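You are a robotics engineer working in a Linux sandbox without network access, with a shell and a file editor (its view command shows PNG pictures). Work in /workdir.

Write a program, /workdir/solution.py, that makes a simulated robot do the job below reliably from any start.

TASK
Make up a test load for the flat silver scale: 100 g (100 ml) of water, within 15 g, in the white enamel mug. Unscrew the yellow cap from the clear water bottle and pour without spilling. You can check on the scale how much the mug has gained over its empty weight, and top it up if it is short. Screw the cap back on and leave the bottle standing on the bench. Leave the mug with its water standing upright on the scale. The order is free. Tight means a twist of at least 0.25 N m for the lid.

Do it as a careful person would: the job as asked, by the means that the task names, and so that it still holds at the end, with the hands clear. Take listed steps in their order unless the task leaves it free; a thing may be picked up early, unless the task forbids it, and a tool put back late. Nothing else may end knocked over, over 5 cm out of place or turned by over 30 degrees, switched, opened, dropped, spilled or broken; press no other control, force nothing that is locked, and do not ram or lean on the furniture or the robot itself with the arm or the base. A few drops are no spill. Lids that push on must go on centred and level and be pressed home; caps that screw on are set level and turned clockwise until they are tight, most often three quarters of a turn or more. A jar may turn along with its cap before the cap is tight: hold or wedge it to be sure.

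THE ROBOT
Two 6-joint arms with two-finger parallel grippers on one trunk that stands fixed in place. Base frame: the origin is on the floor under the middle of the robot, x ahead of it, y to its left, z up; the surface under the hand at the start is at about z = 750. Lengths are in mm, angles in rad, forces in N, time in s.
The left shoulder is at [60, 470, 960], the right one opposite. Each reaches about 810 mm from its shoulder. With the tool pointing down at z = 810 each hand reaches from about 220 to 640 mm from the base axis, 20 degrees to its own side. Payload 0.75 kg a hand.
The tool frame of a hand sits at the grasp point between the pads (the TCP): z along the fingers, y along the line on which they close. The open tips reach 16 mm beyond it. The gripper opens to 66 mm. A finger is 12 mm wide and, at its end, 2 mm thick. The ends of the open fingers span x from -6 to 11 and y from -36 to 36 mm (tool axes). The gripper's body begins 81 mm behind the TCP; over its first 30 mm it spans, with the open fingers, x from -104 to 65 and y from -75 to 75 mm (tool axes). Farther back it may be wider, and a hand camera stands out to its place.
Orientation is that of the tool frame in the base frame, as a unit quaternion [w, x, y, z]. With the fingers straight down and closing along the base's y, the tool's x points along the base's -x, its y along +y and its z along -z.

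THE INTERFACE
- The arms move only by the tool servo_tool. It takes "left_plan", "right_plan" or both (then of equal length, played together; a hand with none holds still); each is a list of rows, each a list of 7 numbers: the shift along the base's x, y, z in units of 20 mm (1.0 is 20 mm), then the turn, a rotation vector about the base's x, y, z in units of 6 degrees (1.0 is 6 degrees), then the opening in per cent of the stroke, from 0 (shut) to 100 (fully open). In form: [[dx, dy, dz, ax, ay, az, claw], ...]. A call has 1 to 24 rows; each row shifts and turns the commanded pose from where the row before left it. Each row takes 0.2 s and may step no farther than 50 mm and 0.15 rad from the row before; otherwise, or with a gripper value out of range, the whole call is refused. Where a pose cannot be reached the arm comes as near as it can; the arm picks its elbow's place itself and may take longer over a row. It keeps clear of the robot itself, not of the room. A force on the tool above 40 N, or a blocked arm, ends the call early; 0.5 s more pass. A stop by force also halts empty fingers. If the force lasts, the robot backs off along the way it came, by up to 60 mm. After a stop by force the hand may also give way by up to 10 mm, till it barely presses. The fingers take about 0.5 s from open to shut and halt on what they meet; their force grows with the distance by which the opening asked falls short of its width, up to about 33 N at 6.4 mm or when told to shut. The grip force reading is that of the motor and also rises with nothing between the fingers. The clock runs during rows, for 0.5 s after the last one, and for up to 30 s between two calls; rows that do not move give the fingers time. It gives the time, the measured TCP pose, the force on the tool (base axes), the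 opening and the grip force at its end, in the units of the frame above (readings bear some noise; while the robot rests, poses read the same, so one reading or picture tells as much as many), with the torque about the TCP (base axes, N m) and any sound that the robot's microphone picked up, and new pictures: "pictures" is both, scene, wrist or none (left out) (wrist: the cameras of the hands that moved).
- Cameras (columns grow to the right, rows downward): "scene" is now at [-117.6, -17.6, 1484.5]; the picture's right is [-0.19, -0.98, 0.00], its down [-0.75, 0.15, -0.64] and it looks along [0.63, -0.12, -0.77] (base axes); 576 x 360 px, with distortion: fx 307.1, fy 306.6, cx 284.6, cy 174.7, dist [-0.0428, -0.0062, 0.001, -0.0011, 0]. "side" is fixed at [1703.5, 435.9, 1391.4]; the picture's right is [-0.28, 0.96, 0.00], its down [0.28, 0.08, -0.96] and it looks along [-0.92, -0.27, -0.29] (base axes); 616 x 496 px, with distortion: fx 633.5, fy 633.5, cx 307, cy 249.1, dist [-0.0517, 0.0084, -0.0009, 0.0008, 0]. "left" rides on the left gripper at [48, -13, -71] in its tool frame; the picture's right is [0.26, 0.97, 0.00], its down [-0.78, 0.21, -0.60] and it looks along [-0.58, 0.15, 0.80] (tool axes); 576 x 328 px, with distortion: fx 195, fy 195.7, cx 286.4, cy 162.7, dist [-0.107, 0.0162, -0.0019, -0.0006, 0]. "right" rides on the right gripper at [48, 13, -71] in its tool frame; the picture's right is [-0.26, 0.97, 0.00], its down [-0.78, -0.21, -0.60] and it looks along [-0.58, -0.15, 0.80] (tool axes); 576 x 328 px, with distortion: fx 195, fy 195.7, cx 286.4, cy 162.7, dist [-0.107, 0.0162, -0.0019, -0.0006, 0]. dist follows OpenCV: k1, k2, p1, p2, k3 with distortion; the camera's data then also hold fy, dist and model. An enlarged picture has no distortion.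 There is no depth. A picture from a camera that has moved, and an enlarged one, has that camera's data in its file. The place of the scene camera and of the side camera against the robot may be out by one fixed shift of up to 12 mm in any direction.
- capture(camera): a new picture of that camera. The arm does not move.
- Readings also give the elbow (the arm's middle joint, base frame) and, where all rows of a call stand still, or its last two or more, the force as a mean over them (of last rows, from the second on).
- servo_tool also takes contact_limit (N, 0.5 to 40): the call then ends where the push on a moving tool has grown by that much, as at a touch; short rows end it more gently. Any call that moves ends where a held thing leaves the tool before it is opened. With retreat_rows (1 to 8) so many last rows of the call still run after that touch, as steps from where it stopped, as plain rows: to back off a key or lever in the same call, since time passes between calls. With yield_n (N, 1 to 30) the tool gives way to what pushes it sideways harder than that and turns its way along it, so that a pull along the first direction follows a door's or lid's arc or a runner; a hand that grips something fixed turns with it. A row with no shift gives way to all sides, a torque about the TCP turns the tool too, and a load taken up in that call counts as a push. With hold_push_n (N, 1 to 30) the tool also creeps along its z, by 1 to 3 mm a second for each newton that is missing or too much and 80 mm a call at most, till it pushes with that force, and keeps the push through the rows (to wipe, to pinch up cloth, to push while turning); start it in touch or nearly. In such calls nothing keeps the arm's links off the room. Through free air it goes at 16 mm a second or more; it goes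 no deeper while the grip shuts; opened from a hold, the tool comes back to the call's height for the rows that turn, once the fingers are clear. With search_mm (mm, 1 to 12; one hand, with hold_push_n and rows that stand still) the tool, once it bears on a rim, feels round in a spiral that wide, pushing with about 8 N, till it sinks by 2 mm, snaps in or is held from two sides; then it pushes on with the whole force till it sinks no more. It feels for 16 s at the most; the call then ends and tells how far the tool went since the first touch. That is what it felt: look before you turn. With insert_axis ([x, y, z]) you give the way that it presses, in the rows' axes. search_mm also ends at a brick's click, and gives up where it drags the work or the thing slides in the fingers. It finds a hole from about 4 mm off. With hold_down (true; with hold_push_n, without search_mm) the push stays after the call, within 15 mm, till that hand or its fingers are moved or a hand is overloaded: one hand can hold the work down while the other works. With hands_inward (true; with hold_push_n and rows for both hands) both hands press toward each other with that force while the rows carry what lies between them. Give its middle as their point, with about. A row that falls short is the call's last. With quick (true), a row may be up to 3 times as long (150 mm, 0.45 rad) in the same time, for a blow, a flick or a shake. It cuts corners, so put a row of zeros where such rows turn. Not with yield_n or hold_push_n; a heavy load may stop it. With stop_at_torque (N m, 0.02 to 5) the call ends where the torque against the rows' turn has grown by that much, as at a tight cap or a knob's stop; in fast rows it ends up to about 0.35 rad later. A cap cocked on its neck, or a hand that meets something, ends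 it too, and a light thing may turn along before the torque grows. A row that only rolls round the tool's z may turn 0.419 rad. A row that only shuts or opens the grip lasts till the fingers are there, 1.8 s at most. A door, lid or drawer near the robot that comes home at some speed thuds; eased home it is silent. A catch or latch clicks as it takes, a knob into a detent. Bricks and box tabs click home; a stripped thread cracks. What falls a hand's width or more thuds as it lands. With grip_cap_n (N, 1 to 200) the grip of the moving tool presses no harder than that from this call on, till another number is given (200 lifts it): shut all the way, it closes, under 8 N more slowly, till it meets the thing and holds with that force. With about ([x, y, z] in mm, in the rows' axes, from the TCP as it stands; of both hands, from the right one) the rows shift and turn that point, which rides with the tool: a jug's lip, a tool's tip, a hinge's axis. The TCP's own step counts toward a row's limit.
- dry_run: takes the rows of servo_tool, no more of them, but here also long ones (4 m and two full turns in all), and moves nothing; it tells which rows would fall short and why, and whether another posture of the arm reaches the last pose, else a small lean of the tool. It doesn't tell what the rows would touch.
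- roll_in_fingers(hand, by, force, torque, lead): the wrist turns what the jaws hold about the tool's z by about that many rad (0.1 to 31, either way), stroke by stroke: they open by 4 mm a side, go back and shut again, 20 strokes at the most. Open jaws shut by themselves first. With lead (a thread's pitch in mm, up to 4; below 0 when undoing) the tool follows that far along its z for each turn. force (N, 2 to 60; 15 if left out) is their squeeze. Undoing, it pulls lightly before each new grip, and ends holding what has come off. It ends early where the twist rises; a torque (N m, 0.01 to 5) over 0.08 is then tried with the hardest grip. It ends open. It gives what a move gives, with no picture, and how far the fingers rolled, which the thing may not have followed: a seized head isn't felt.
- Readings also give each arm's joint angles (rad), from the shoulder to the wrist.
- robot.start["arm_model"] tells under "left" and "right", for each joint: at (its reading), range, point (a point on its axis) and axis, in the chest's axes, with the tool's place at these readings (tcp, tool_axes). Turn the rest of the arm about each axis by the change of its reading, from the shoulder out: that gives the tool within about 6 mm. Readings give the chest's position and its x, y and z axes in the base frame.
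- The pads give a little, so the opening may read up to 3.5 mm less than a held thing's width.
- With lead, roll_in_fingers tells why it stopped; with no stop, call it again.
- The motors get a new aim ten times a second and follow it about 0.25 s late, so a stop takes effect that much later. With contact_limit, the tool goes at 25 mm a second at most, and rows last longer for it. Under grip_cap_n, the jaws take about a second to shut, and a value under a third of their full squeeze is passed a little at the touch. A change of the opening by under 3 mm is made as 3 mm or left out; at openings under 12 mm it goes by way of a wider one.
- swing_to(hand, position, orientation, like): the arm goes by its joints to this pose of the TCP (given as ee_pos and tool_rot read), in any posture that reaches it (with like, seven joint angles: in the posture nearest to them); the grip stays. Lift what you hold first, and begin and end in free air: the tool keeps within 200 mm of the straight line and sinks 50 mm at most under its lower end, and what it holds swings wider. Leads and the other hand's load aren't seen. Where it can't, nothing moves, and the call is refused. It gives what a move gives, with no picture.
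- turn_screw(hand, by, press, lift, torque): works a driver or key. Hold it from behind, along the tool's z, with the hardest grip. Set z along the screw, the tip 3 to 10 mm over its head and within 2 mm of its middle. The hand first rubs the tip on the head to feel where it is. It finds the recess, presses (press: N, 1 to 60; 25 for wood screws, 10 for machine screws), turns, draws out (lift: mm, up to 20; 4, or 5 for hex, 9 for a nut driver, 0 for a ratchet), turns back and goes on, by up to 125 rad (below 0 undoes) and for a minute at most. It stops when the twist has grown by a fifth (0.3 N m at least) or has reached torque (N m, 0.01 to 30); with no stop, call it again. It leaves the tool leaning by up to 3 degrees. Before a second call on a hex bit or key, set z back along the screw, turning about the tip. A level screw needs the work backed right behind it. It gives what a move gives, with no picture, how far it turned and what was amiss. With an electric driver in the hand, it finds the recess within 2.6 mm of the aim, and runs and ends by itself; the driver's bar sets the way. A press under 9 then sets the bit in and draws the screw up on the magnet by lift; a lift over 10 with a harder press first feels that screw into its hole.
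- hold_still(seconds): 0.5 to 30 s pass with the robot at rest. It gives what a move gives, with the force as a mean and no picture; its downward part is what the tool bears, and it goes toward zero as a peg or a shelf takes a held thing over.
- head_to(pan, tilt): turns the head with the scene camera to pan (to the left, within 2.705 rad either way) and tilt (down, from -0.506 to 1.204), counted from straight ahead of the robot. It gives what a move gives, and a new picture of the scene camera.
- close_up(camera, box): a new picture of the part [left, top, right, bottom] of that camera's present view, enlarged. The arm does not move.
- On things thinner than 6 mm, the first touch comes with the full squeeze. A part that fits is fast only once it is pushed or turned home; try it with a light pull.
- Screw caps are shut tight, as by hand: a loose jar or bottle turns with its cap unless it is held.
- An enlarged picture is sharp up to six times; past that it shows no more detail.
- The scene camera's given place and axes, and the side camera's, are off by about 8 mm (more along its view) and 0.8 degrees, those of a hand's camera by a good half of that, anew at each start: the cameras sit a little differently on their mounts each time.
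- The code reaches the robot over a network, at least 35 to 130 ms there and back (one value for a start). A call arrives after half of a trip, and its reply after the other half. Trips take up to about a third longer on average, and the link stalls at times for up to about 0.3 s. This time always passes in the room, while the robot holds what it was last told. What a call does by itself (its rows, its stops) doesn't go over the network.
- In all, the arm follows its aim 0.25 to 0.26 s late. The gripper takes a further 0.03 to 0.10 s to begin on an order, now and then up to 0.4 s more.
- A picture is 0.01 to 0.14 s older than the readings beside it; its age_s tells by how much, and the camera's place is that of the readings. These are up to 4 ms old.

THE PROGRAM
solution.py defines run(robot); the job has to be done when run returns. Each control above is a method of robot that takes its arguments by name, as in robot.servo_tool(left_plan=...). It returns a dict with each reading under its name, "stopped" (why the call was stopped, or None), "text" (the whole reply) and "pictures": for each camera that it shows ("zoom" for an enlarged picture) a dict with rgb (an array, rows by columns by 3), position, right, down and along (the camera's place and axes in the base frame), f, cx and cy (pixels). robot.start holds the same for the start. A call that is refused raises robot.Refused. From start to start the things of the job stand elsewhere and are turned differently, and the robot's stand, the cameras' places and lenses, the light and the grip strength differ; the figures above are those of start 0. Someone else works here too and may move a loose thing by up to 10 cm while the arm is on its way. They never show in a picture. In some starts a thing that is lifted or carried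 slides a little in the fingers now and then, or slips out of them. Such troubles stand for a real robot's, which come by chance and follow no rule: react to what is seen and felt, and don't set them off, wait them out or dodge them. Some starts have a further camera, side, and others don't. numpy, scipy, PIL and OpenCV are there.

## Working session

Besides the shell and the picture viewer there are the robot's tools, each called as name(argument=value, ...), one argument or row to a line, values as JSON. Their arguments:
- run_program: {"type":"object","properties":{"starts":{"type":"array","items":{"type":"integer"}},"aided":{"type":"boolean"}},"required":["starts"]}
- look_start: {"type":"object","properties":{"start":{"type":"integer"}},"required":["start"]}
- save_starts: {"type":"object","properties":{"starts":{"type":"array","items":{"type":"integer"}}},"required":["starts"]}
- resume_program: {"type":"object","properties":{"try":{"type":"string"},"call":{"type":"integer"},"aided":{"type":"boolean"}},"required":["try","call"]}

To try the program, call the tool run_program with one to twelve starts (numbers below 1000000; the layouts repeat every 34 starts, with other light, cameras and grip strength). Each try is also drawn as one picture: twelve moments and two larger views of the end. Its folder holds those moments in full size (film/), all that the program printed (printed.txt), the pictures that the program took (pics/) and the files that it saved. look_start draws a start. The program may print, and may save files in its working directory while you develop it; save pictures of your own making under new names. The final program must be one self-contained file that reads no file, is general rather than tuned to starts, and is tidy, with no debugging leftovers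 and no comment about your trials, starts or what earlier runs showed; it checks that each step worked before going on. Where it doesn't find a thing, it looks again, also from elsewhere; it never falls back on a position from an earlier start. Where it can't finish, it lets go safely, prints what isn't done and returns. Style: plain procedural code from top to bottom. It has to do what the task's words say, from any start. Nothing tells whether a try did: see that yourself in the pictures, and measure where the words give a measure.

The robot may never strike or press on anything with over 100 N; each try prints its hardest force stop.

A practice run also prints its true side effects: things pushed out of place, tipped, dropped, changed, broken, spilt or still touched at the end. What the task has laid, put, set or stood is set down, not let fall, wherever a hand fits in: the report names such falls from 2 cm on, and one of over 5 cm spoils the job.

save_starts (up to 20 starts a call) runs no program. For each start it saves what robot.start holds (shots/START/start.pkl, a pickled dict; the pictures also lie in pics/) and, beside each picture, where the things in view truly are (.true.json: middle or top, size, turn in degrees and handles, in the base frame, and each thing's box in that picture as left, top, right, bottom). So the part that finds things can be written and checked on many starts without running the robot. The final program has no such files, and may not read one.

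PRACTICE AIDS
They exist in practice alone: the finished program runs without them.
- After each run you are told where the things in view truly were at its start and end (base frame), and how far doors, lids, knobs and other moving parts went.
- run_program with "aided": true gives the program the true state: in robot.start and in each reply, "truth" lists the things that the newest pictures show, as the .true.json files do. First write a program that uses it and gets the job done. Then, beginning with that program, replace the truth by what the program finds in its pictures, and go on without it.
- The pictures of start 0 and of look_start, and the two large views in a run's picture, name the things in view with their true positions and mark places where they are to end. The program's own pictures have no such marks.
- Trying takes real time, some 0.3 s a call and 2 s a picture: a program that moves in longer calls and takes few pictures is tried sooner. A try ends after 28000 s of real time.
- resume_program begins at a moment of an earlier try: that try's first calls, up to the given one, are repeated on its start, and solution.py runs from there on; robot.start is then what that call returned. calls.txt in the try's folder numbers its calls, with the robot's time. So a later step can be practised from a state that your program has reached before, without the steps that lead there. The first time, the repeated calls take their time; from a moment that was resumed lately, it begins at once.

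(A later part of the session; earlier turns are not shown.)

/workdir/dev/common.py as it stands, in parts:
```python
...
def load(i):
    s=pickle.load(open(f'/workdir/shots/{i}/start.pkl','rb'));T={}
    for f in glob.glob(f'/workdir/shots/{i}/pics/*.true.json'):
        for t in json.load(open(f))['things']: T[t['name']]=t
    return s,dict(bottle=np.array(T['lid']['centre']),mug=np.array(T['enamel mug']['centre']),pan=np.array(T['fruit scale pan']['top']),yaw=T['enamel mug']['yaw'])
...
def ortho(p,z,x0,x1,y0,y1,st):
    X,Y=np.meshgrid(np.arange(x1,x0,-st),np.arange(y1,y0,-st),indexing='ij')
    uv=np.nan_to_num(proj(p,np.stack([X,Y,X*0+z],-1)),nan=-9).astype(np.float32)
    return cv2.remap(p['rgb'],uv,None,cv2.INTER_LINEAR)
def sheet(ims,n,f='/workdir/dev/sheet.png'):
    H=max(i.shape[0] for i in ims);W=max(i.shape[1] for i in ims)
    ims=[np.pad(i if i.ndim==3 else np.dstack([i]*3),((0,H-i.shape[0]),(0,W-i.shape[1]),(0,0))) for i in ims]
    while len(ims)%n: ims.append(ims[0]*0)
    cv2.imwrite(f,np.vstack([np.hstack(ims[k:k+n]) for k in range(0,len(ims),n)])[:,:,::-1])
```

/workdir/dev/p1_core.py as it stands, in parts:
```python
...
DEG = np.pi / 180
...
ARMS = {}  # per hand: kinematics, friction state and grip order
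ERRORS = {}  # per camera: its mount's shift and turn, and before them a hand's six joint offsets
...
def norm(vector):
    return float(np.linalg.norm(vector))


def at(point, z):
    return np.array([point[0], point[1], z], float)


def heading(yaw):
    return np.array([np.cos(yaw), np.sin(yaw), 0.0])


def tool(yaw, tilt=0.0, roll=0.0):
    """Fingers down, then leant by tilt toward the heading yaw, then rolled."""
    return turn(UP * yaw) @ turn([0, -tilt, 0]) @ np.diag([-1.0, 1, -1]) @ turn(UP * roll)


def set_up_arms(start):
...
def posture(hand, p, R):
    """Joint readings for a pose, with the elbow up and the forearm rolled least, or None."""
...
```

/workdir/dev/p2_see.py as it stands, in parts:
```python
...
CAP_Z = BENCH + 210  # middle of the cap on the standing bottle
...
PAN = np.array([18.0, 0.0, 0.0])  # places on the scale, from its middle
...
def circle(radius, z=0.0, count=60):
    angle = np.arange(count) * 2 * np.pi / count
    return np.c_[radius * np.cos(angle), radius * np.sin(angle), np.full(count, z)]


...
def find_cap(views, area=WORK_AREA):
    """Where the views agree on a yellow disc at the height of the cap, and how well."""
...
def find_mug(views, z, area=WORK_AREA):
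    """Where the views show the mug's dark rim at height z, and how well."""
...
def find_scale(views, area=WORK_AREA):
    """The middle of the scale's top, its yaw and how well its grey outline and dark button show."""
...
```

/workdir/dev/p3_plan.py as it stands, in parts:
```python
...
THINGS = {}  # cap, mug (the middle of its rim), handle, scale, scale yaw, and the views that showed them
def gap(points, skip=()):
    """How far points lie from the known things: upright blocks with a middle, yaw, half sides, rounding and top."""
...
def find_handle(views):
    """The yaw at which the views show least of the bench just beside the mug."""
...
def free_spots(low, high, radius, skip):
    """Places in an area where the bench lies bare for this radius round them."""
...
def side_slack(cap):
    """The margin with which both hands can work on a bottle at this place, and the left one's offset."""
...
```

View /workdir/start0/pics/000_scene.png

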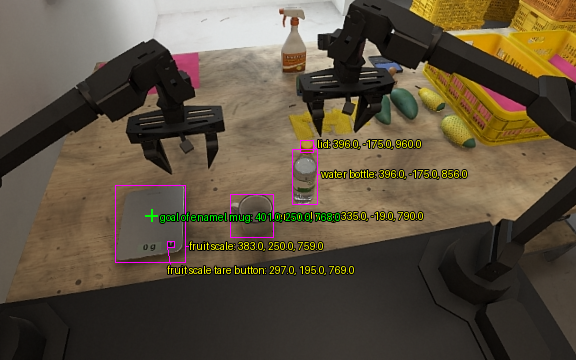

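View /workdir/start0/pics/000_side.png

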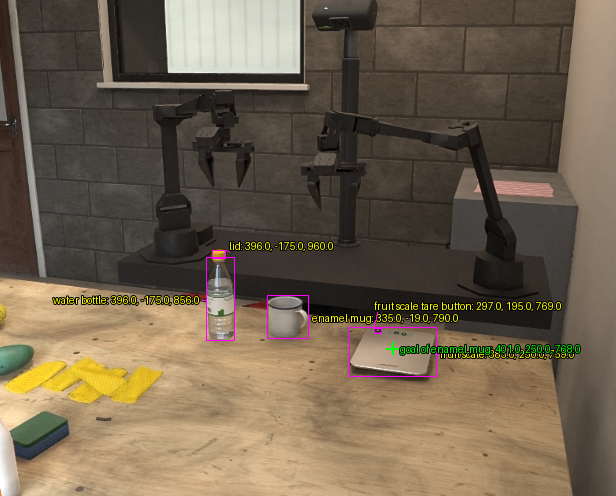

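```bash
cd /workdir/dev; for i in 3 4 5 6; do echo "#### exp$i"; cat exp$i.py; done; cat ../runs/011_start0/log.txt; cat ../runs/012_start0/log.txt; cat ../runs/013_start0/log.txt | cut -c1-220; sed -n 1,8p ../runs/013_start0/calls.txt | cut -c1-200
```

```text
#### exp3
def run(robot):
    K=load(robot,'007_start0/s2')
    def roll(a,n=1,dz=0,**k):
        R=forward('right',angles('right'))[1]
        s=send(robot,'right',[np.r_[0,0,dz,R[:,2]*a*DEG]/n]*n,**k)
        T={t['name']:t for t in robot.capture(camera='right')['truth']}
        log(s,'j6 %.0f'%(angles('right')[5]/DEG),pose('right')[0],NOW['right_wrist_force'],NOW['right_ft_torque'][2],pose('left')[0][2].round(1),*[(T[n]['centre'],T[n]['yaw'],T[n]['tilt']) for n in ('water bottle','lid') if n in T],NOW.get('sound'))
    grip(robot,'right',45)
    roll(300,20)
    grip(robot,'right',0)
    roll(-30,3,dz=8)
    for k in range(9): roll(-30,3,dz=0.5)
    save('s3',cap=K['cap'],scale=K['scale'])
#### exp4
def run(robot):
    set_up_arms(robot.start)
    park(robot,'right');park(robot,'left')
    out={}
    for hand,p,R in (('right',np.array([390,-130,1020.]),tool(.8)),('left',np.array([380,-60,1030.]),tool(-1.03,90*DEG))):
        q=inverse(hand,p,R,angles(hand) if hand=='right' else np.array([1.03,0,1.2,0,-.6,0]));swing(robot,hand,q)
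        c=q.copy();rec=[]
        # triangle wave on all joints at once, small steps
        A=np.array([.003,.007,.004,.004,.005,.002])
        for sg in [1]*6+[-1]*10+[1]*10+[0,0]+[-1]*8:
            a,B=forward(hand,c)[:2];c=c+sg*A;b,C=forward(hand,c)[:2]
            send(robot,hand,[np.r_[b-a,turn_of(C@B.T)]]);rec.append(np.r_[c-q,angles(hand)-q])
        out[hand]=np.array(rec)
        if hand=='right':park(robot,hand)
    pickle.dump(out,open('o.pkl','wb'))
#### exp5
def run(robot):
    K=load(robot,'007_start0/s2');cap=K['cap'];scale=K['scale'];b=bearing('right',cap)
    grip(robot,'right',50);reach(robot,'right',cap+UP*40,tool(b))
    swing(robot,'right',angles('right')+[0,0,0,0,0,160*DEG],speed=300)
    cap,s=fit_yellow(look_close(robot,'right',cap,35),cap,CAP_SHAPE,LEVEL);log(cap,s)
    R=pose('right')[1];c=NOW['clock']
    reach(robot,'right',cap+UP*4,tool(b,0,162*DEG),speed=50,within=1.0);st('right','at cap %.1f'%(NOW['clock']-c))
    grip(robot,'right',0);st('right','gripped');TT(robot,'right')
    p=pose('right')[0]
    for a0,a1 in ((0,130),(130,260),(260,285),(285,324)):
        A=np.linspace(a0,a1,int((a1-a0)/7)+1)[1:]
        follow(robot,'right',trace('right',[(p+UP*np.interp(a,[0,280,324],[0,2.4,12]),tool(b,0,(162-a)*DEG)) for a in A],angles('right')))
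        st('right',a1);TT(robot,'right')
    move(robot,'right',p+UP*50,tool(b,0,-162*DEG),speed=40);TT(robot,'right');look_close(robot,'right',cap,45)
    swing(robot,'right',angles('right')+[0,0,0,0,0,162*DEG],speed=300);TT(robot,'right');look_close(robot,'right',cap,45);look(robot,'left')
    pl,Rl=pose('left');mouth=Rl.T@(cap+UP*3-pl);log('mouth',mouth)
    disp=scale+DISPLAY;sp=disp+[-40,-190,200]
    reach(robot,'right',np.array([300,-250,1060.]),tool(.8),within=20)
    reach(robot,'left',pl+UP*70,Rl,speed=60,within=5);st('left','lifted');TT(robot)
    mug=at(scale+PAN,PAN_Z+80);yaw=bearing('left',mug)
    for _ in range(3): yaw=bearing('left',mug+heading(yaw+90*DEG)*120)
    d=heading(yaw-90*DEG)
    def ppose(t):
        R=tool(yaw,90*DEG,t*DEG);lip=mouth+np.array([0,-11,0])
        return mug-d*np.interp(t,[0,45,90],[90,18,15])+UP*np.interp(t,[0,45,60,90],[200,100,65,35])-R@lip,R
    reach(robot,'left',*ppose(0),speed=100,within=8);st('left','over');TT(robot)
    reach(robot,'right',sp,tool(78*DEG,40*DEG),within=15);look(robot,'right');look_close(robot,'right',disp,45)
    follow(robot,'left',trace('left',[ppose(t) for t in 50*eased(20)],angles('left')));reach(robot,'left',*ppose(50));st('left','50');TT(robot);look(robot,'left');look(robot,'right')
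    save('s4',cap=cap,scale=scale,mouth=mouth,pl=pl,Rl=Rl)
    for t in range(53,81,3):
        move(robot,'left',*ppose(t),speed=60);look_close(robot,'right',disp,45);log(t,angles('left')[5]/DEG,pose('left')[0]-ppose(t)[0],[l for l in NOW['text'].split('\n') if 'sound' in l])
        if t>70: act(robot.hold_still,seconds=2);look_close(robot,'right',disp,45)
    TT(robot,'side');look(robot,'left');look(robot,'right');log([t for t in robot.capture(camera='side')['truth'] if t['name'] in ('water bottle','enamel mug')])
#### exp6
def TT(robot,cam='scene',names=('water bottle','lid')):
    T={t['name']:t for t in robot.capture(camera=cam).get('truth',[])}
    log('  truth',*[(n[-3:],{k:v for k,v in T[n].items() if k not in('name','size','foot_top_z','handles','box')}) for n in names if n in T])
def run(robot):
    K=load(robot,'007_start0/s2');cap=K['cap'];scale=K['scale']
    ARMS['right']['grip']=0
    pl,Rl=pose('left');log(angles('left')/DEG,ARMS['left']['lag']*1000);st('left','start')
    way=Rl[:,2]
    def go(p,R=Rl,speed=60):
        s=move(robot,'left',p,R,speed=speed);st('left',str(s)[:20]);log('   want',p,angles('left')/DEG,ARMS['left']['lag']*1000)
        if s: ARMS['left']['lag']=np.zeros(6)
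    for k in range(1,6): go(pl+UP*8*k,speed=30)
    TT(robot)
    for k in range(1,5): go(pl+UP*40-way*25*k)
    for k in range(1,4): go(pl+UP*(40+20*k)-way*100)
    for k in range(1,3): go(pl+UP*(100-20*k)-way*100)
    for k in range(1,3): go(pl+UP*60-way*(100-20*k))
    for k in range(1,3): go(pl+UP*60-way*(60+50*k))
    for k in range(1,4): go(pl+UP*(60+30*k)-way*160)
    TT(robot)
    save('s3',cap=cap,scale=scale,pl=pl,Rl=Rl)
155 [ 401.3 -171.7  960. ] 1.0
163 at cap 7.6 right [ 401.2 -172.   964. ] z [ -0.1  -0.  -57.3] y [ 49.4 -29.   -0. ] w 50.3 0.1 [0.0, 0.1, -7.2] [-0.06, 0.1, 0.02]
164 gripped right [ 401.2 -172.   964.9] z [  0.    0.  -57.3] y [ 49.4 -29.   -0. ] w 30.0 33.1 [4.7, 4.8, 0.5] [-0.33, 0.39, 0.01]
164   truth ('tle', [396.0, -177.0, 857.0], -66.0, 0) ('lid', [397.0, -177.0, 960.0], -66.0, 1)
168 130 right [ 400.9 -172.4  970.1] z [ -2.7  -0.5 -57.2] y [-8.9 56.6 -0.1] w 30.0 33.2 [-16.3, -13.2, -17.0] [0.5, -0.4, -0.05]
168   truth ('tle', [393.0, -179.0, 860.0], -66.0, 1) ('lid', [395.0, -179.0, 964.0], 62.0, 1)
173 260 right [ 402.2 -172.   970. ] z [ -2.1  -0.5 -57.3] y [-37.  -43.7   1.8] w 30.0 32.9 [-19.1, -13.5, -16.5] [0.53, -0.68, -0.09]
173   truth ('tle', [394.0, -178.0, 858.0], -66.0, 2) ('lid', [398.0, -178.0, 965.0], -168.0, 2)
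175 285 right [ 403.8 -170.5  968.5] z [ -0.6  -0.  -57.3] y [-14.9 -55.3   0.2] w 30.0 33.5 [1.8, 2.3, -5.3] [0.07, -0.2, 0.0]
175   truth ('tle', [397.0, -177.0, 857.0], -66.0, 2) ('lid', [400.0, -177.0, 964.0], -143.0, 1)
176 324 right [ 401.7 -170.6  977.7] z [ -1.1   0.5 -57.3] y [ 22.6 -52.7  -0.9] w 30.0 33.2 [-3.9, -3.3, -9.6] [0.34, -0.32, -0.04]
176   truth ('tle', [396.0, -177.0, 857.0], -66.0, 1) ('lid', [398.0, -176.0, 973.0], -105.0, 2)
178   truth ('tle', [396.0, -177.0, 857.0], -66.0, 1) ('lid', [400.0, -176.0, 1012.0], -105.0, 1)
185   truth ('tle', [395.0, -177.0, 857.0], -66.0, 1) ('lid', [396.0, -177.0, 1027.0], 94.0, 2)
185 mouth [-115.4   -2.6   -1.8]
187 [ 63.5  64.3  65.2  -0.9 -41.6  -2.8] [ 2.5 11.8 -3.6  5.   3.8 -1.5]
187 start left [ 404.4 -172.5  847.6] z [ 27.3 -50.4   0.2] y [50.4 27.3 -0.1] w 57.4 32.9 [-0.7, 1.1, 3.7] [0.05, -0.04, 0.06]
188 None left [ 402.8 -171.6  847.4] z [ 26.9 -50.6  -0.5] y [50.6 26.9  0.2] w 57.4 33.3 [8.9, -18.5, -12.2] [-0.6, -0.36, 0.04]
188    want [ 404.4 -172.5  855.6] [ 63.4  63.7  66.   -1.7 -41.2  -2.5] [  1.5 -16.    2.9   2.    3.   -0.5]
189 None left [ 402.8 -169.8  847.5] z [ 27.2 -50.4  -1.5] y [50.4 27.2 -0.2] w 57.4 33.3 [8.1, -18.9, -17.2] [-0.44, -0.23, 0.03]
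189    want [ 404.4 -172.5  863.6] [ 63.5  62.9  66.9  -1.  -40.3  -2.7] [  1.5 -16.   -2.4   2.   -2.4  -0.5]
191 None left [ 402.6 -169.4  848.6] z [ 27.2 -50.4  -2.3] y [50.4 27.2 -0.2] w 57.4 32.9 [8.7, -20.3, -23.9] [-0.55, -0.25, 0.02]
191    want [ 404.4 -172.5  871.6] [ 63.5  62.3  67.4  -1.  -39.3  -2.7] [  1.5 -16.   -1.4   2.   -3.   -0.5]
193 stopped in row 6 (le left [ 403.9 -168.9  848.1] z [ 27.6 -50.2  -2.5] y [50.2 27.6 -0.4] w 57.4 33.1 [-1.5, 1.6, -0.3] [-0.33, -0.14, 0.01]
193    want [ 404.4 -172.5  879.6] [ 63.5  62.3  67.3  -0.3 -39.   -3. ] [  1.5 -16.    5.   -2.   -3.    0.5]
195 stopped in row 7 (le left [ 402.6 -168.7  847.9] z [ 27.3 -50.3  -3.1] y [50.4 27.3 -0.1] w 57.4 33.7 [-2.1, 4.4, -0.3] [-0.4, -0.24, -0.05]
195    want [ 404.4 -172.5  887.6] [ 63.5  61.9  67.7  -0.8 -38.4  -2.9] [  0.  -16.    5.   -2.   -3.    0.5]
195   truth ('tle', {'centre': [394.0, -173.0, 857.0], 'yaw': -66.0, 'tilt': 3}) ('lid', {'centre': [295.0, -253.0, 1050.0], 'yaw': 97.0, 'tilt': 0})
197 stopped in row 4 (le left [ 390.9 -148.4  847.8] z [ 27.1 -50.4  -3.2] y [50.5 27.1  0.2] w 57.0 32.2 [-5.0, 9.9, 2.2] [-0.24, -0.16, 0.07]
197    want [ 392.5 -150.5  887.5] [ 63.5  58.1  76.4  -1.2 -43.2  -2.9] [  0.3 -16.    5.    2.   -3.    0.5]
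199 stopped in row 4 (le left [ 378.5 -125.2  846.5] z [ 27.1 -50.4  -3.9] y [50.5 27.1 -0.3] w 57.0 32.7 [-1.7, 3.5, -0.4] [-0.19, -0.15, -0.01]
199    want [ 380.6 -128.5  887.4] [ 63.5  54.3  85.   -1.2 -47.4  -2.4] [  0.6 -16.    5.    2.   -3.   -0.5]
200 None left [ 368.5 -105.2  866.8] z [ 27.5 -50.2  -2. ] y [50.3 27.5 -0.4] w 57.0 33.3 [9.4, -16.8, -17.9] [0.44, 0.19, -0.02]
200    want [ 368.7 -106.5  887.4] [ 63.6  49.5  92.6  -0.5 -52.   -2.7] [ -1.1 -16.    5.   -2.   -3.   -0.5]
201 None left [355.9 -86.8 889.5] z [ 27.1 -50.5   0.2] y [50.5 27.1  0. ] w 57.0 32.7 [8.1, -16.2, -16.7] [0.41, 0.23, 0.06]
201    want [356.8 -84.5 887.3] [ 63.7  44.7  99.5  -1.  -56.3  -2.8] [ -1.5 -13.    5.   -1.4  -3.    0.5]
202 None left [356.9 -85.3 912.1] z [ 27.  -50.5   0.9] y [50.5 27.1  0.1] w 57.0 32.6 [5.8, -15.0, -19.1] [-0.42, -0.15, 0.06]
202    want [356.8 -84.5 907.3] [ 63.5  41.6 100.5  -1.3 -54.9  -2.7] [ -0.2 -11.4   5.    2.    3.   -0. ]
203 None left [359.  -85.1 928.6] z [ 27.4 -50.3   0.1] y [50.3 27.4 -0.2] w 57.0 32.6 [8.5, -15.5, -18.3] [-0.37, -0.19, -0.07]
203    want [356.8 -84.5 927.3] [ 63.4  38.9 100.8  -0.8 -51.7  -2.7] [  1.5 -15.1   5.    0.2  -3.   -0.5]
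204 None left [357.5 -84.8 948.2] z [ 27.5 -50.3   0.2] y [50.3 27.5 -0.2] w 57.0 32.5 [8.5, -15.2, -16.2] [-0.38, -0.22, -0.05]
204    want [356.8 -84.5 947.3] [ 63.6  36.1 101.3  -0.5 -49.5  -2.9] [  0.8 -15.1   5.   -2.   -0.6   0.5]
205 None left [355.5 -84.8 938.6] z [ 27.  -50.5   1. ] y [50.5 27.   0. ] w 57.0 33.0 [-3.1, 5.0, 3.4] [0.47, 0.2, -0.02]
205    want [356.8 -84.5 927.3] [ 63.6  37.7 101.4  -1.2 -52.   -2.7] [ 0.  16.  -5.   2.  -3.  -0.5]
207 None left [355.5 -82.  904.4] z [ 27.1 -50.5   0. ] y [50.5 27.1 -0.1] w 57.0 32.5 [-6.0, 12.3, 5.3] [0.46, 0.15, -0.06]
207    want [356.8 -84.5 907.3] [ 63.5  41.9 101.3  -1.2 -55.1  -2.6] [ 1.3 15.6 -5.   2.   3.  -0.5]
208 None left [ 366.3 -101.1  907.6] z [ 27.5 -50.3   0.2] y [50.3 27.5 -0.2] w 57.4 32.2 [-6.5, 15.6, 3.4] [-0.36, -0.17, -0.06]
208    want [ 366.3 -102.1  907.4] [ 63.6  44.1  95.4  -0.5 -51.7  -2.9] [ 0.2 16.  -5.  -2.   3.   0.5]
209 None left [ 376.2 -120.2  906.2] z [ 27.2 -50.4   0.3] y [50.4 27.2  0. ] w 57.0 33.0 [-8.3, 17.2, 3.6] [-0.42, -0.19, 0.03]
209    want [ 375.9 -119.7  907.4] [ 63.5  47.1  89.1  -1.1 -48.4  -2.8] [ 0.9 10.9 -1.1  0.9  3.   0.5]
210 None left [351.5 -79.  898.6] z [ 27.  -50.5  -0.7] y [50.5 27.  -0. ] w 57.0 33.2 [6.2, -16.8, -16.3] [0.4, 0.18, -0.03]
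210    want [352.1 -75.7 907.3] [ 63.7  41.9 102.4  -1.1 -55.5  -2.7] [ -1.5 -16.    5.    2.   -3.    0.1]
212 None left [328.6 -32.4 912.1] z [ 27.4 -50.3   0.4] y [50.3 27.4 -0. ] w 57.0 33.2 [6.2, -13.7, -17.3] [0.48, 0.22, 0.02]
212    want [328.3 -31.8 907.1] [ 63.7  35.  115.7  -0.6 -63.   -2.9] [-1.5 -4.9  5.  -2.  -3.   0.5]
213 None left [328.6 -32.4 944. ] z [ 27.4 -50.3   1.1] y [50.3 27.4 -0.1] w 57.0 32.2 [5.7, -11.1, -18.3] [-0.38, -0.15, 0.11]
213    want [328.3 -31.8 937.1] [ 63.7  30.2 116.3  -0.6 -59.6  -2.9] [-1.5 -7.5  5.  -2.   3.   0.5]
214 None left [328.5 -32.5 971.8] z [ 27.4 -50.3   0.9] y [50.3 27.4 -0.4] w 57.0 33.2 [4.6, -12.0, -15.9] [-0.37, -0.19, 0.06]
214    want [328.3 -31.8 967.1] [ 63.7  25.7 116.4  -0.6 -55.   -2.7] [ -1.5 -12.1   5.   -2.    3.   -0.5]
215 None left [329.8 -32.7 998.3] z [ 27.3 -50.4   0.1] y [50.4 27.3 -0.3] w 57.0 32.5 [0.0, -0.4, -17.2] [-0.39, -0.16, 0.07]
215    want [328.3 -31.8 997.1] [ 63.5  21.5 115.8  -1.  -49.3  -2.6] [  0.8 -15.5   2.    1.   -3.   -0.5]
215   truth ('tle', {'centre': [324.0, -33.0, 1006.0], 'yaw': -66.0, 'tilt': 4}) ('lid', {'centre': [295.0, -253.0, 1050.0], 'yaw': 97.0, 'tilt': 0})
222 over left [422.6 356.9 981.7] z [ 55.4 -14.7  -0. ] y [14.7 55.4  0. ] w 57.0 32.1 [-4.9, 3.9, 7.0] [0.13, 0.41, -0.12]
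222 [ 21.6   1.  156.8   4.1 -69.8  -4.7]
222   truth ('tle', {'centre': [423.0, 351.0, 987.0], 'yaw': -19.0, 'tilt': 3}) ('lid', {'centre': [295.0, -253.0, 1050.0], 'yaw': 97.0, 'tilt': 0})
230 45 left [424.  360.3 877.5] z [ 55.  -16.2  -0.8] y [12.  38.9 40.3] w 57.4 32.7 [-2.0, 2.3, 9.1] [0.12, 0.53, -0.09]
230 [424.6 360.5 876. ]
231 45 left [423.8 359.3 875.5] z [ 55.2 -15.2  -0.1] y [10.7 38.9 40.7] w 57.4 33.1 [-3.1, 2.4, 9.7] [0.04, 0.46, -0.09]
231   truth ('tle', {'centre': [423.0, 348.0, 879.0], 'yaw': -22.0, 'tilt': 45}) ('lid', {'centre': [253.0, 61.0, 958.0], 'yaw': 137.0, 'tilt': 41})
232 48 None -50.019215514920866 [-1.  -0.6 -0.6] []
233 51 None -53.285074947166564 [-0.2 -0.3 -0.7] []
234 54 None -56.379047040873004 [-0.3  0.2 -1.2] []
235 57 None -59.87408959117102 [-0.2  0.7 -1.5] []
236 60 None -62.796174346338226 [-0.   1.4 -0.1] []
237 63 None -65.7755548810185 [-0.4  0.1 -2.7] []
238 66 None -68.81223119521188 [ 0.5  0.8 -0.5] []
239 69 None -71.79161172989214 [ 1.1  0.3 -0.4] []
240 72 None -75.28665428019018 [0.  0.5 0.1] []
241 75 None -77.57848546071347 [ 0.4 -0.5  0. ] []
241   truth ('tle', {'centre': [429.0, 368.0, 881.0], 'yaw': -21.0, 'tilt': 74}) ('lid', {'centre': [254.0, 62.0, 958.0], 'yaw': 137.0, 'tilt': 41})
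241 [{'name': 'water bottle', 'centre': [429.0, 368.0, 881.0], 'size': [64.0, 64.0, 213.0], 'yaw': -21.0, 'tilt': 74, 'foot_top_z': [820.0, 941.0]}, {'name': 'enamel mug', 'centre': [399.0, 260.0, 808.0], 'size': [118.0,
1 2.2 s servo_tool
2 5.2 s servo_tool
3 6.8 s servo_tool
4 6.9 s capture
5 9.6 s servo_tool
6 9.6 s capture
7 12.8 s servo_tool
8 12.9 s capture
```

```bash
cd /workdir; grep -l "def survey" -r . --include=*.py | head; grep -n -A22 "def park" solution.py | head -50
```

```text
./solution.py
./runs/015_start0/solution.py
./runs/010_start5/solution.py
./runs/017_start0/solution.py
./runs/008_start0/solution.py
./runs/006_start7/solution.py
./runs/006_start0/solution.py
./runs/018_start0/solution.py
./runs/009_start0/solution.py
./runs/011_start0/solution.py
368:def park(robot, hand):
369-    """Hold a hand high on its own side, fingers down."""
370-    side = 1 if hand == "left" else -1
371-    spot = np.array([320, 400 * side, 1060.0])
372-    reach(robot, hand, spot, tool(bearing(hand, spot)), speed=180, within=25)
373-
374-
375-def survey(robot, stations):
376-    """Pictures of the bench from both hands; a station is x, y, z, yaw, tilt and roll for the left one."""
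377-    views = []
378-    for hand, side in zip(HANDS, (1, -1)):
379-        for x, y, z, yaw, tilt, roll in stations:
380-            R = tool(yaw * side * DEG, tilt * DEG, roll * side * DEG)
381-            swing(robot, hand, inverse(hand, np.array([x, y * side, z], float), R, angles(hand)), speed=200)
382-            views.append(look(robot, hand))
383-        park(robot, hand)
384-    return views + [look(robot, "scene")]
385-
386-
387-# ------------------------------------------------------- finding the things
388-
389-WORK_AREA = (np.array([160.0, -560.0]), np.array([800.0, 520.0]))
390-CAP_Z = BENCH + 210  # middle of the cap on the standing bottle
```

```bash
cd /workdir/dev; ls ../runs/*/cal.pkl; cat > t22.py <<'E'
from common import *
import time,sys
for f in ('p1_core.py','p2_see.py','p3_plan.py'): exec(open(f).read())
L=pickle.load(open('layouts.pkl','rb'))
STATIONS=[(330,300,1030,-10,-10,0),(420,250,1020,-45,-25,0),(480,120,1030,-40,5,-60),(340,40,1020,-57,-5,-110),(400,60,1020,-50,0,70),(450,110,1030,-75,25,0),(250,300,1140,-45,-20,0)]
ims=[]
for f in sorted(glob.glob('../runs/*/cal.pkl')):
    K=pickle.load(open(f,'rb'));ARMS.update(K['ARMS']);ERRORS.update(K['ERRORS']);i=int(f.split('start')[1].split('/')[0]);V=K['views'];T=L[i%34]
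    t=time.time();cap,a=find_cap(V);t1=time.time();mug,b=find_mug(V,828);t2=time.time();sc,yaw,c=find_scale(V);t3=time.time()
    THINGS.update({'cap':cap,'mug':mug,'handle':0,'scale':sc,'scale yaw':yaw,'views':V,'places seen':[cap,mug]})
    h=find_handle(V)
    print(f,cap-T['bottle'],round(a,2),mug-(T['mug']-16*heading(T['yaw']*DEG)),round(b,2),round(find_mug(V,846)[1],2),sc+PAN-T['pan'],round(c,2),'handle',h/DEG,T['yaw'],np.diff([t,t1,t2,t3]))
    THINGS['handle']=h
    S=free_spots((200,-500),(700,300),50,('bottle',))
    im=ortho(V[-1]['picture']|{k:np.array(V[-1]['picture'][k]) for k in('position','right','down','along')},750,150,800,-600,500,2)
    for s in S: cv2.circle(im,(int((500-s[1])/2),int((800-s[0])/2)),1,(0,255,0),-1)
    ims.append(im)
sheet(ims,2)
print(ARMS['left']['range']/DEG)
for k,s in enumerate(STATIONS):
    x,y,z,yaw,tilt,roll=s
    print((posture('left',np.array([x,y,z],float),tool(yaw*DEG,tilt*DEG,roll*DEG))/DEG).round(),(V[k]['q']/DEG).round())
E
python3 t22.py
```

```text
../runs/006_start0/cal.pkl
../runs/006_start7/cal.pkl
../runs/007_start0/cal.pklTraceback (most recent call last):
  File "/workdir/dev/t22.py", line 8, in <module>
    K=pickle.load(open(f,'rb'));ARMS.update(K['ARMS']);ERRORS.update(K['ERRORS']);i=int(f.split('start')[1].split('/')[0]);V=K['views'];T=L[i%34]
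                                                                     ~^^^^^^^^^^
KeyError: 'ERRORS'
```

View /workdir/dev/sheet.png

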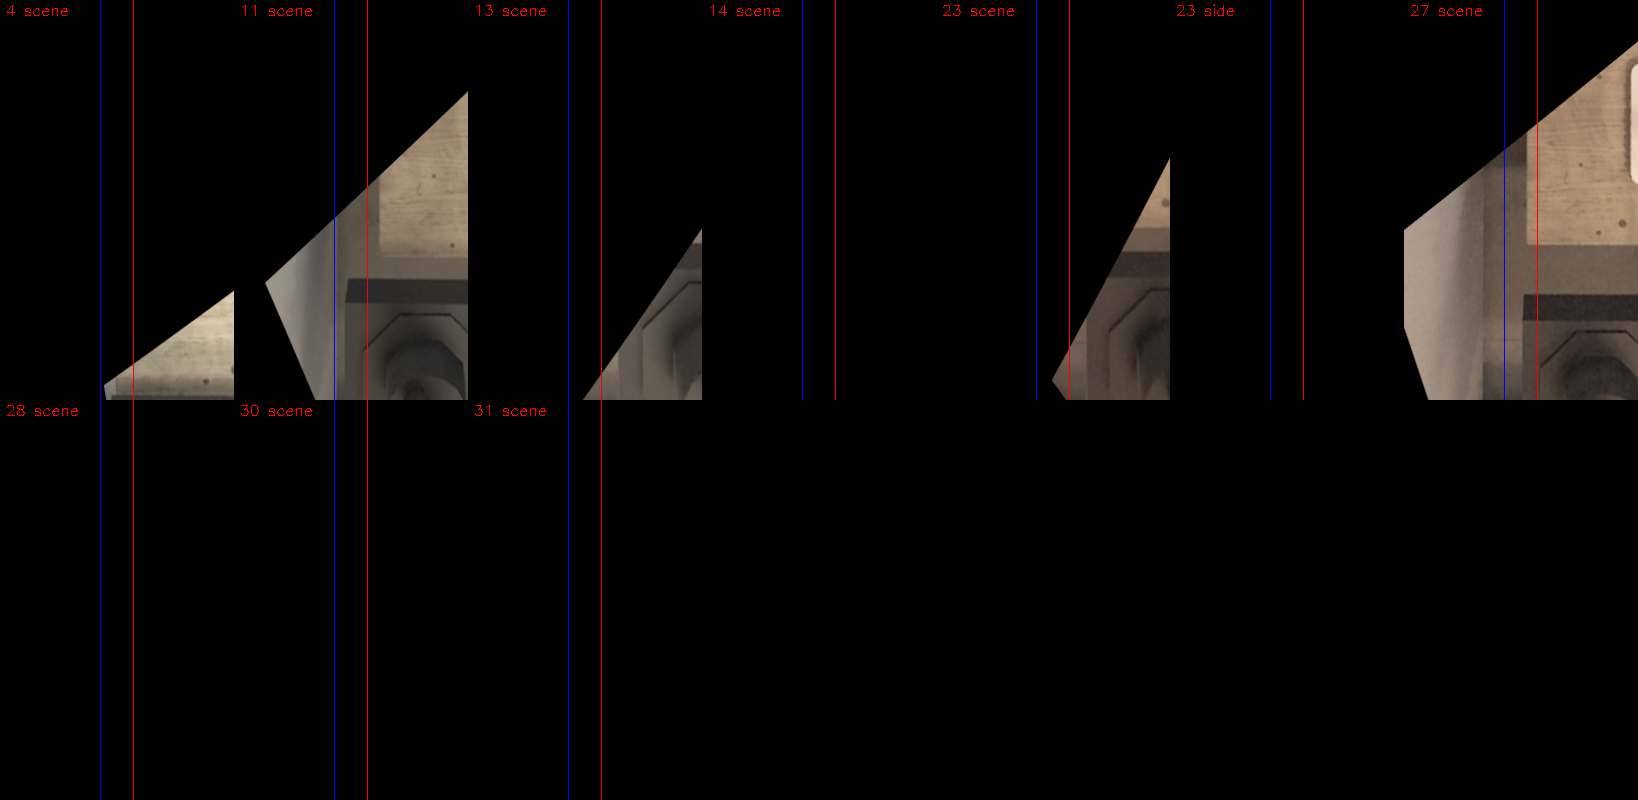

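```bash
cd /workdir/dev; ls ../runs/*/*.pkl; cat t17.py t19.py | head -60; python3 -c "
import pickle,glob
for f in sorted(glob.glob('../runs/00[5-9]*/*.pkl')+glob.glob('../runs/010*/*.pkl')):
    K=pickle.load(open(f,'rb'));print(f,list(K) if isinstance(K,dict) else type(K))
"
```

```text
../runs/005_start0/log.pkl
../runs/005_start0/x.pkl
../runs/005_start26/log.pkl
../runs/005_start26/x.pkl
../runs/005_start8/log.pkl
../runs/005_start8/x.pkl
../runs/006_start0/V.pkl
../runs/006_start0/cal.pkl
../runs/006_start7/V.pkl
../runs/006_start7/cal.pkl
../runs/007_start0/cal.pkl
../runs/007_start0/s1.pkl
../runs/007_start0/s2.pkl
../runs/008_start0/s3.pkl
../runs/009_start0/s3.pkl
../runs/010_start1/o.pkl
../runs/010_start5/o.pkl
../runs/012_start0/s3.pkl
../runs/013_start0/s4.pkl
../runs/013_start0/s5.pkl
../runs/014_start0/V.pkl
../runs/015_start0/s6.pkl
../runs/016_start0/s7.pkl
../runs/017_start0/s8.pkl
../runs/017_start0/s9.pkl
../runs/018_start0/s10.pkl
from common import *
ims=[]
for i in range(34):
  s,T=load(i)
  for cam in ('scene','side'):
    if cam not in s['pictures']: continue
    p={k:(np.array(v,float) if isinstance(v,(list,tuple)) else v) for k,v in s['pictures'][cam].items()}
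    if p['position'][1]<500 or p['position'][2]<1300: continue
    print(i,cam,p['position'])
    im=ortho(p,0,-700,500,300,1000,3.0);im=np.ascontiguousarray(np.clip((im/255.)**.7*255,0,255).astype(np.uint8))
    for y in (600,700): cv2.line(im,(int((1000-y)/3),0),(int((1000-y)/3),400),(255,0,0) if y==600 else (0,0,255),1)
    cv2.putText(im,f'{i} {cam}',(5,15),0,.5,(255,0,0),1);ims.append(im)
sheet(ims,7)
from common import *
G=pickle.load(open('glyphs.pkl','rb'))
rows=['']*18
for ch in '0123456789g':
    A=[]
    for ink,gx,gy,i in G[ch]:
        x=gx-2 if i is None else int(round(gx-(17.6+(2-i)*11.15)*5));y=gy-16
        A.append(ink[y:y+90,x:x+55])
    a=cv2.resize(np.mean(A,0),(11,18),interpolation=cv2.INTER_AREA)
    for r in range(18): rows[r]+=''.join('.+#'[int(min(2,v*3))] for v in a[r])
print('\n'.join(rows))
open('font.txt','w').write('\n'.join(rows))
../runs/005_start0/log.pkl ['start', 'scene', 'log']
../runs/005_start0/x.pkl <class 'numpy.ndarray'>
../runs/005_start26/log.pkl ['start', 'scene', 'log']
../runs/005_start26/x.pkl <class 'numpy.ndarray'>
../runs/005_start8/log.pkl ['start', 'scene', 'log']
../runs/005_start8/x.pkl <class 'numpy.ndarray'>
../runs/006_start0/V.pkl <class 'list'>
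../runs/006_start0/cal.pkl ['ARMS', 'views', 'truth']
../runs/006_start7/V.pkl <class 'list'>
../runs/006_start7/cal.pkl ['ARMS', 'views', 'truth']
../runs/007_start0/cal.pkl ['ARMS', 'ERRORS', 'views', 'truth']
../runs/007_start0/s1.pkl ['ARMS', 'ERRORS', 'cap', 'scale']
../runs/007_start0/s2.pkl ['ARMS', 'ERRORS', 'cap', 'scale']
../runs/008_start0/s3.pkl ['ARMS', 'ERRORS', 'cap', 'scale']
../runs/009_start0/s3.pkl ['ARMS', 'ERRORS', 'cap', 'scale']
../runs/010_start1/o.pkl ['right', 'left']
../runs/010_start5/o.pkl ['right', 'left']
```

```bash
cd /workdir/dev; sed -i "s#../runs/\*/cal.pkl#../runs/007*/cal.pkl#" t22.py; python3 t22.py
```

```text
../runs/007_start0/cal.pkl [5.1 6.3 0. ] 1.75 [ 3.3  5.8 38. ] 1.69 0.75 [-1.  4.  0.] 4.47 handle 59.99999999999999 63.0 [2.5 3.2 6.6]
[[-175.  175.]
 [-104.   70.]
 [   2.  178.]
 [-175.  175.]
 [-105.  126.]
 [-175.  175.]]
[32. -1. 98.  2. 90. 17.] [30. -1. 98.  4. 93. 20.]
[ 35.  31.  57.  -7. 115. -15.] [ 34.  31.  56.  -5. 118. -12.]
[41. 40. 35. -1. 98. 57.] [ 40.  42.  32.  -1. 102.  60.]
[ 59.  40.  38.  -1. 106. 107.] [ 57.  43.  35.  -0. 109. 110.]
[ 52.  41.  36.  -1. 102. -72.] [ 50.  46.  21.   0. 114. -69.]
[ 39.  21.  71.  15.  67. -44.] [ 37.  23.  71.  16.  69. -42.]
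[ 44.  -6.  84.  -2. 120.  -5.] [ 43.  -5.  80.  -2. 124.  -3.]
```

View /workdir/dev/sheet.png

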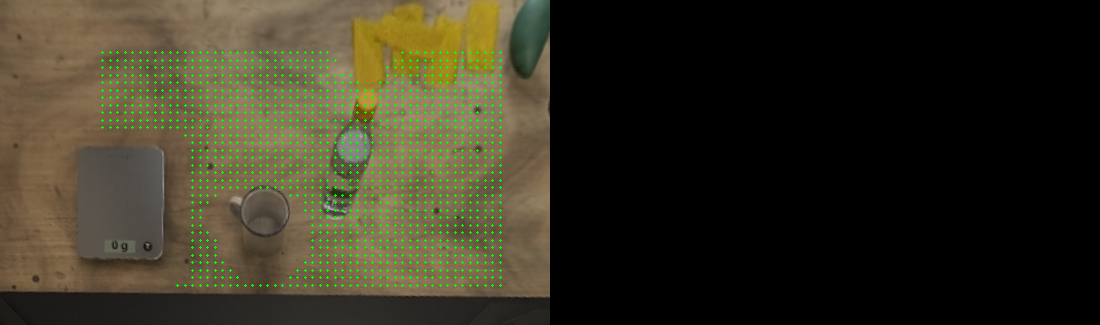

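```bash
cd /workdir/dev; cat > t23.py <<'E'
from common import *
import time,sys
for f in ('p1_core.py','p2_see.py','p3_plan.py'): exec(open(f).read())
L=pickle.load(open('layouts.pkl','rb'));s,_=load(0);set_up_arms(s)
for i in (4,14,16,21,24,9,13):
  T=L[i]
  for hd,sh in ((180,0),(90,0),(90,15)):
    THINGS.update({'cap':at(T['bottle'],CAP_Z),'mug':at(T['pan']+sh*heading(.5),846),'handle':hd*DEG,'scale':T['pan']-PAN,'scale yaw':0.})
    o=[]
    for x in range(290,400,15):
      for y in range(-180,0,15):
        c=np.array([x,y,CAP_Z]);r=norm(at(c,960)-ARMS['left']['points'][1])
        if r<700 and gap(at(c,751),('bottle','room'))>50: m,off=side_slack(c);o.append((round(m),x,y,round(off/DEG),round(r)))
    print(i,T['pan'][:2],hd,sh,max(o),max([a for a in o if a[4]<645],default=None))
E
python3 t23.py
```

```text
4 [398.  69.] 180 0 (8, 290, -150, -12, 661) (2, 335, -90, 0, 624)
4 [398.  69.] 90 0 (14, 290, -135, -12, 647) (13, 290, -120, -12, 633)
4 [398.  69.] 90 15 (18, 305, -120, -12, 639) (18, 305, -120, -12, 639)
14 [398.  71.] 180 0 (8, 290, -150, -12, 661) (0, 335, -90, 0, 624)
14 [398.  71.] 90 0 (14, 290, -135, -12, 647) (13, 290, -120, -12, 633)
14 [398.  71.] 90 15 (19, 305, -120, -12, 639) (19, 305, -120, -12, 639)
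16 [448.  56.] 180 0 (20, 305, -90, -12, 611) (20, 305, -90, -12, 611)
16 [448.  56.] 90 0 (29, 320, -90, -12, 617) (29, 320, -90, -12, 617)
16 [448.  56.] 90 15 (29, 320, -90, -12, 617) (29, 320, -90, -12, 617)
21 [448.  86.] 180 0 (23, 305, -105, -12, 625) (23, 305, -105, -12, 625)
21 [448.  86.] 90 0 (31, 320, -75, -12, 604) (31, 320, -75, -12, 604)
21 [448.  86.] 90 15 (31, 335, -75, -12, 610) (31, 335, -75, -12, 610)
24 [350. 200.] 180 0 (18, 365, -90, 0, 638) (18, 365, -90, 0, 638)
24 [350. 200.] 90 0 (21, 380, -75, 0, 632) (21, 380, -75, 0, 632)
24 [350. 200.] 90 15 (23, 305, -105, -12, 625) (23, 305, -105, -12, 625)
9 [448. 103.] 180 0 (23, 305, -105, -12, 625) (23, 305, -105, -12, 625)
9 [448. 103.] 90 0 (31, 335, -75, -12, 610) (31, 335, -75, -12, 610)
9 [448. 103.] 90 15 (31, 335, -75, -12, 610) (31, 335, -75, -12, 610)
13 [330. 250.] 180 0 (23, 305, -105, -12, 625) (23, 305, -105, -12, 625)
13 [330. 250.] 90 0 (23, 305, -105, -12, 625) (23, 305, -105, -12, 625)
13 [330. 250.] 90 15 (29, 320, -90, -12, 617) (29, 320, -90, -12, 617)
```

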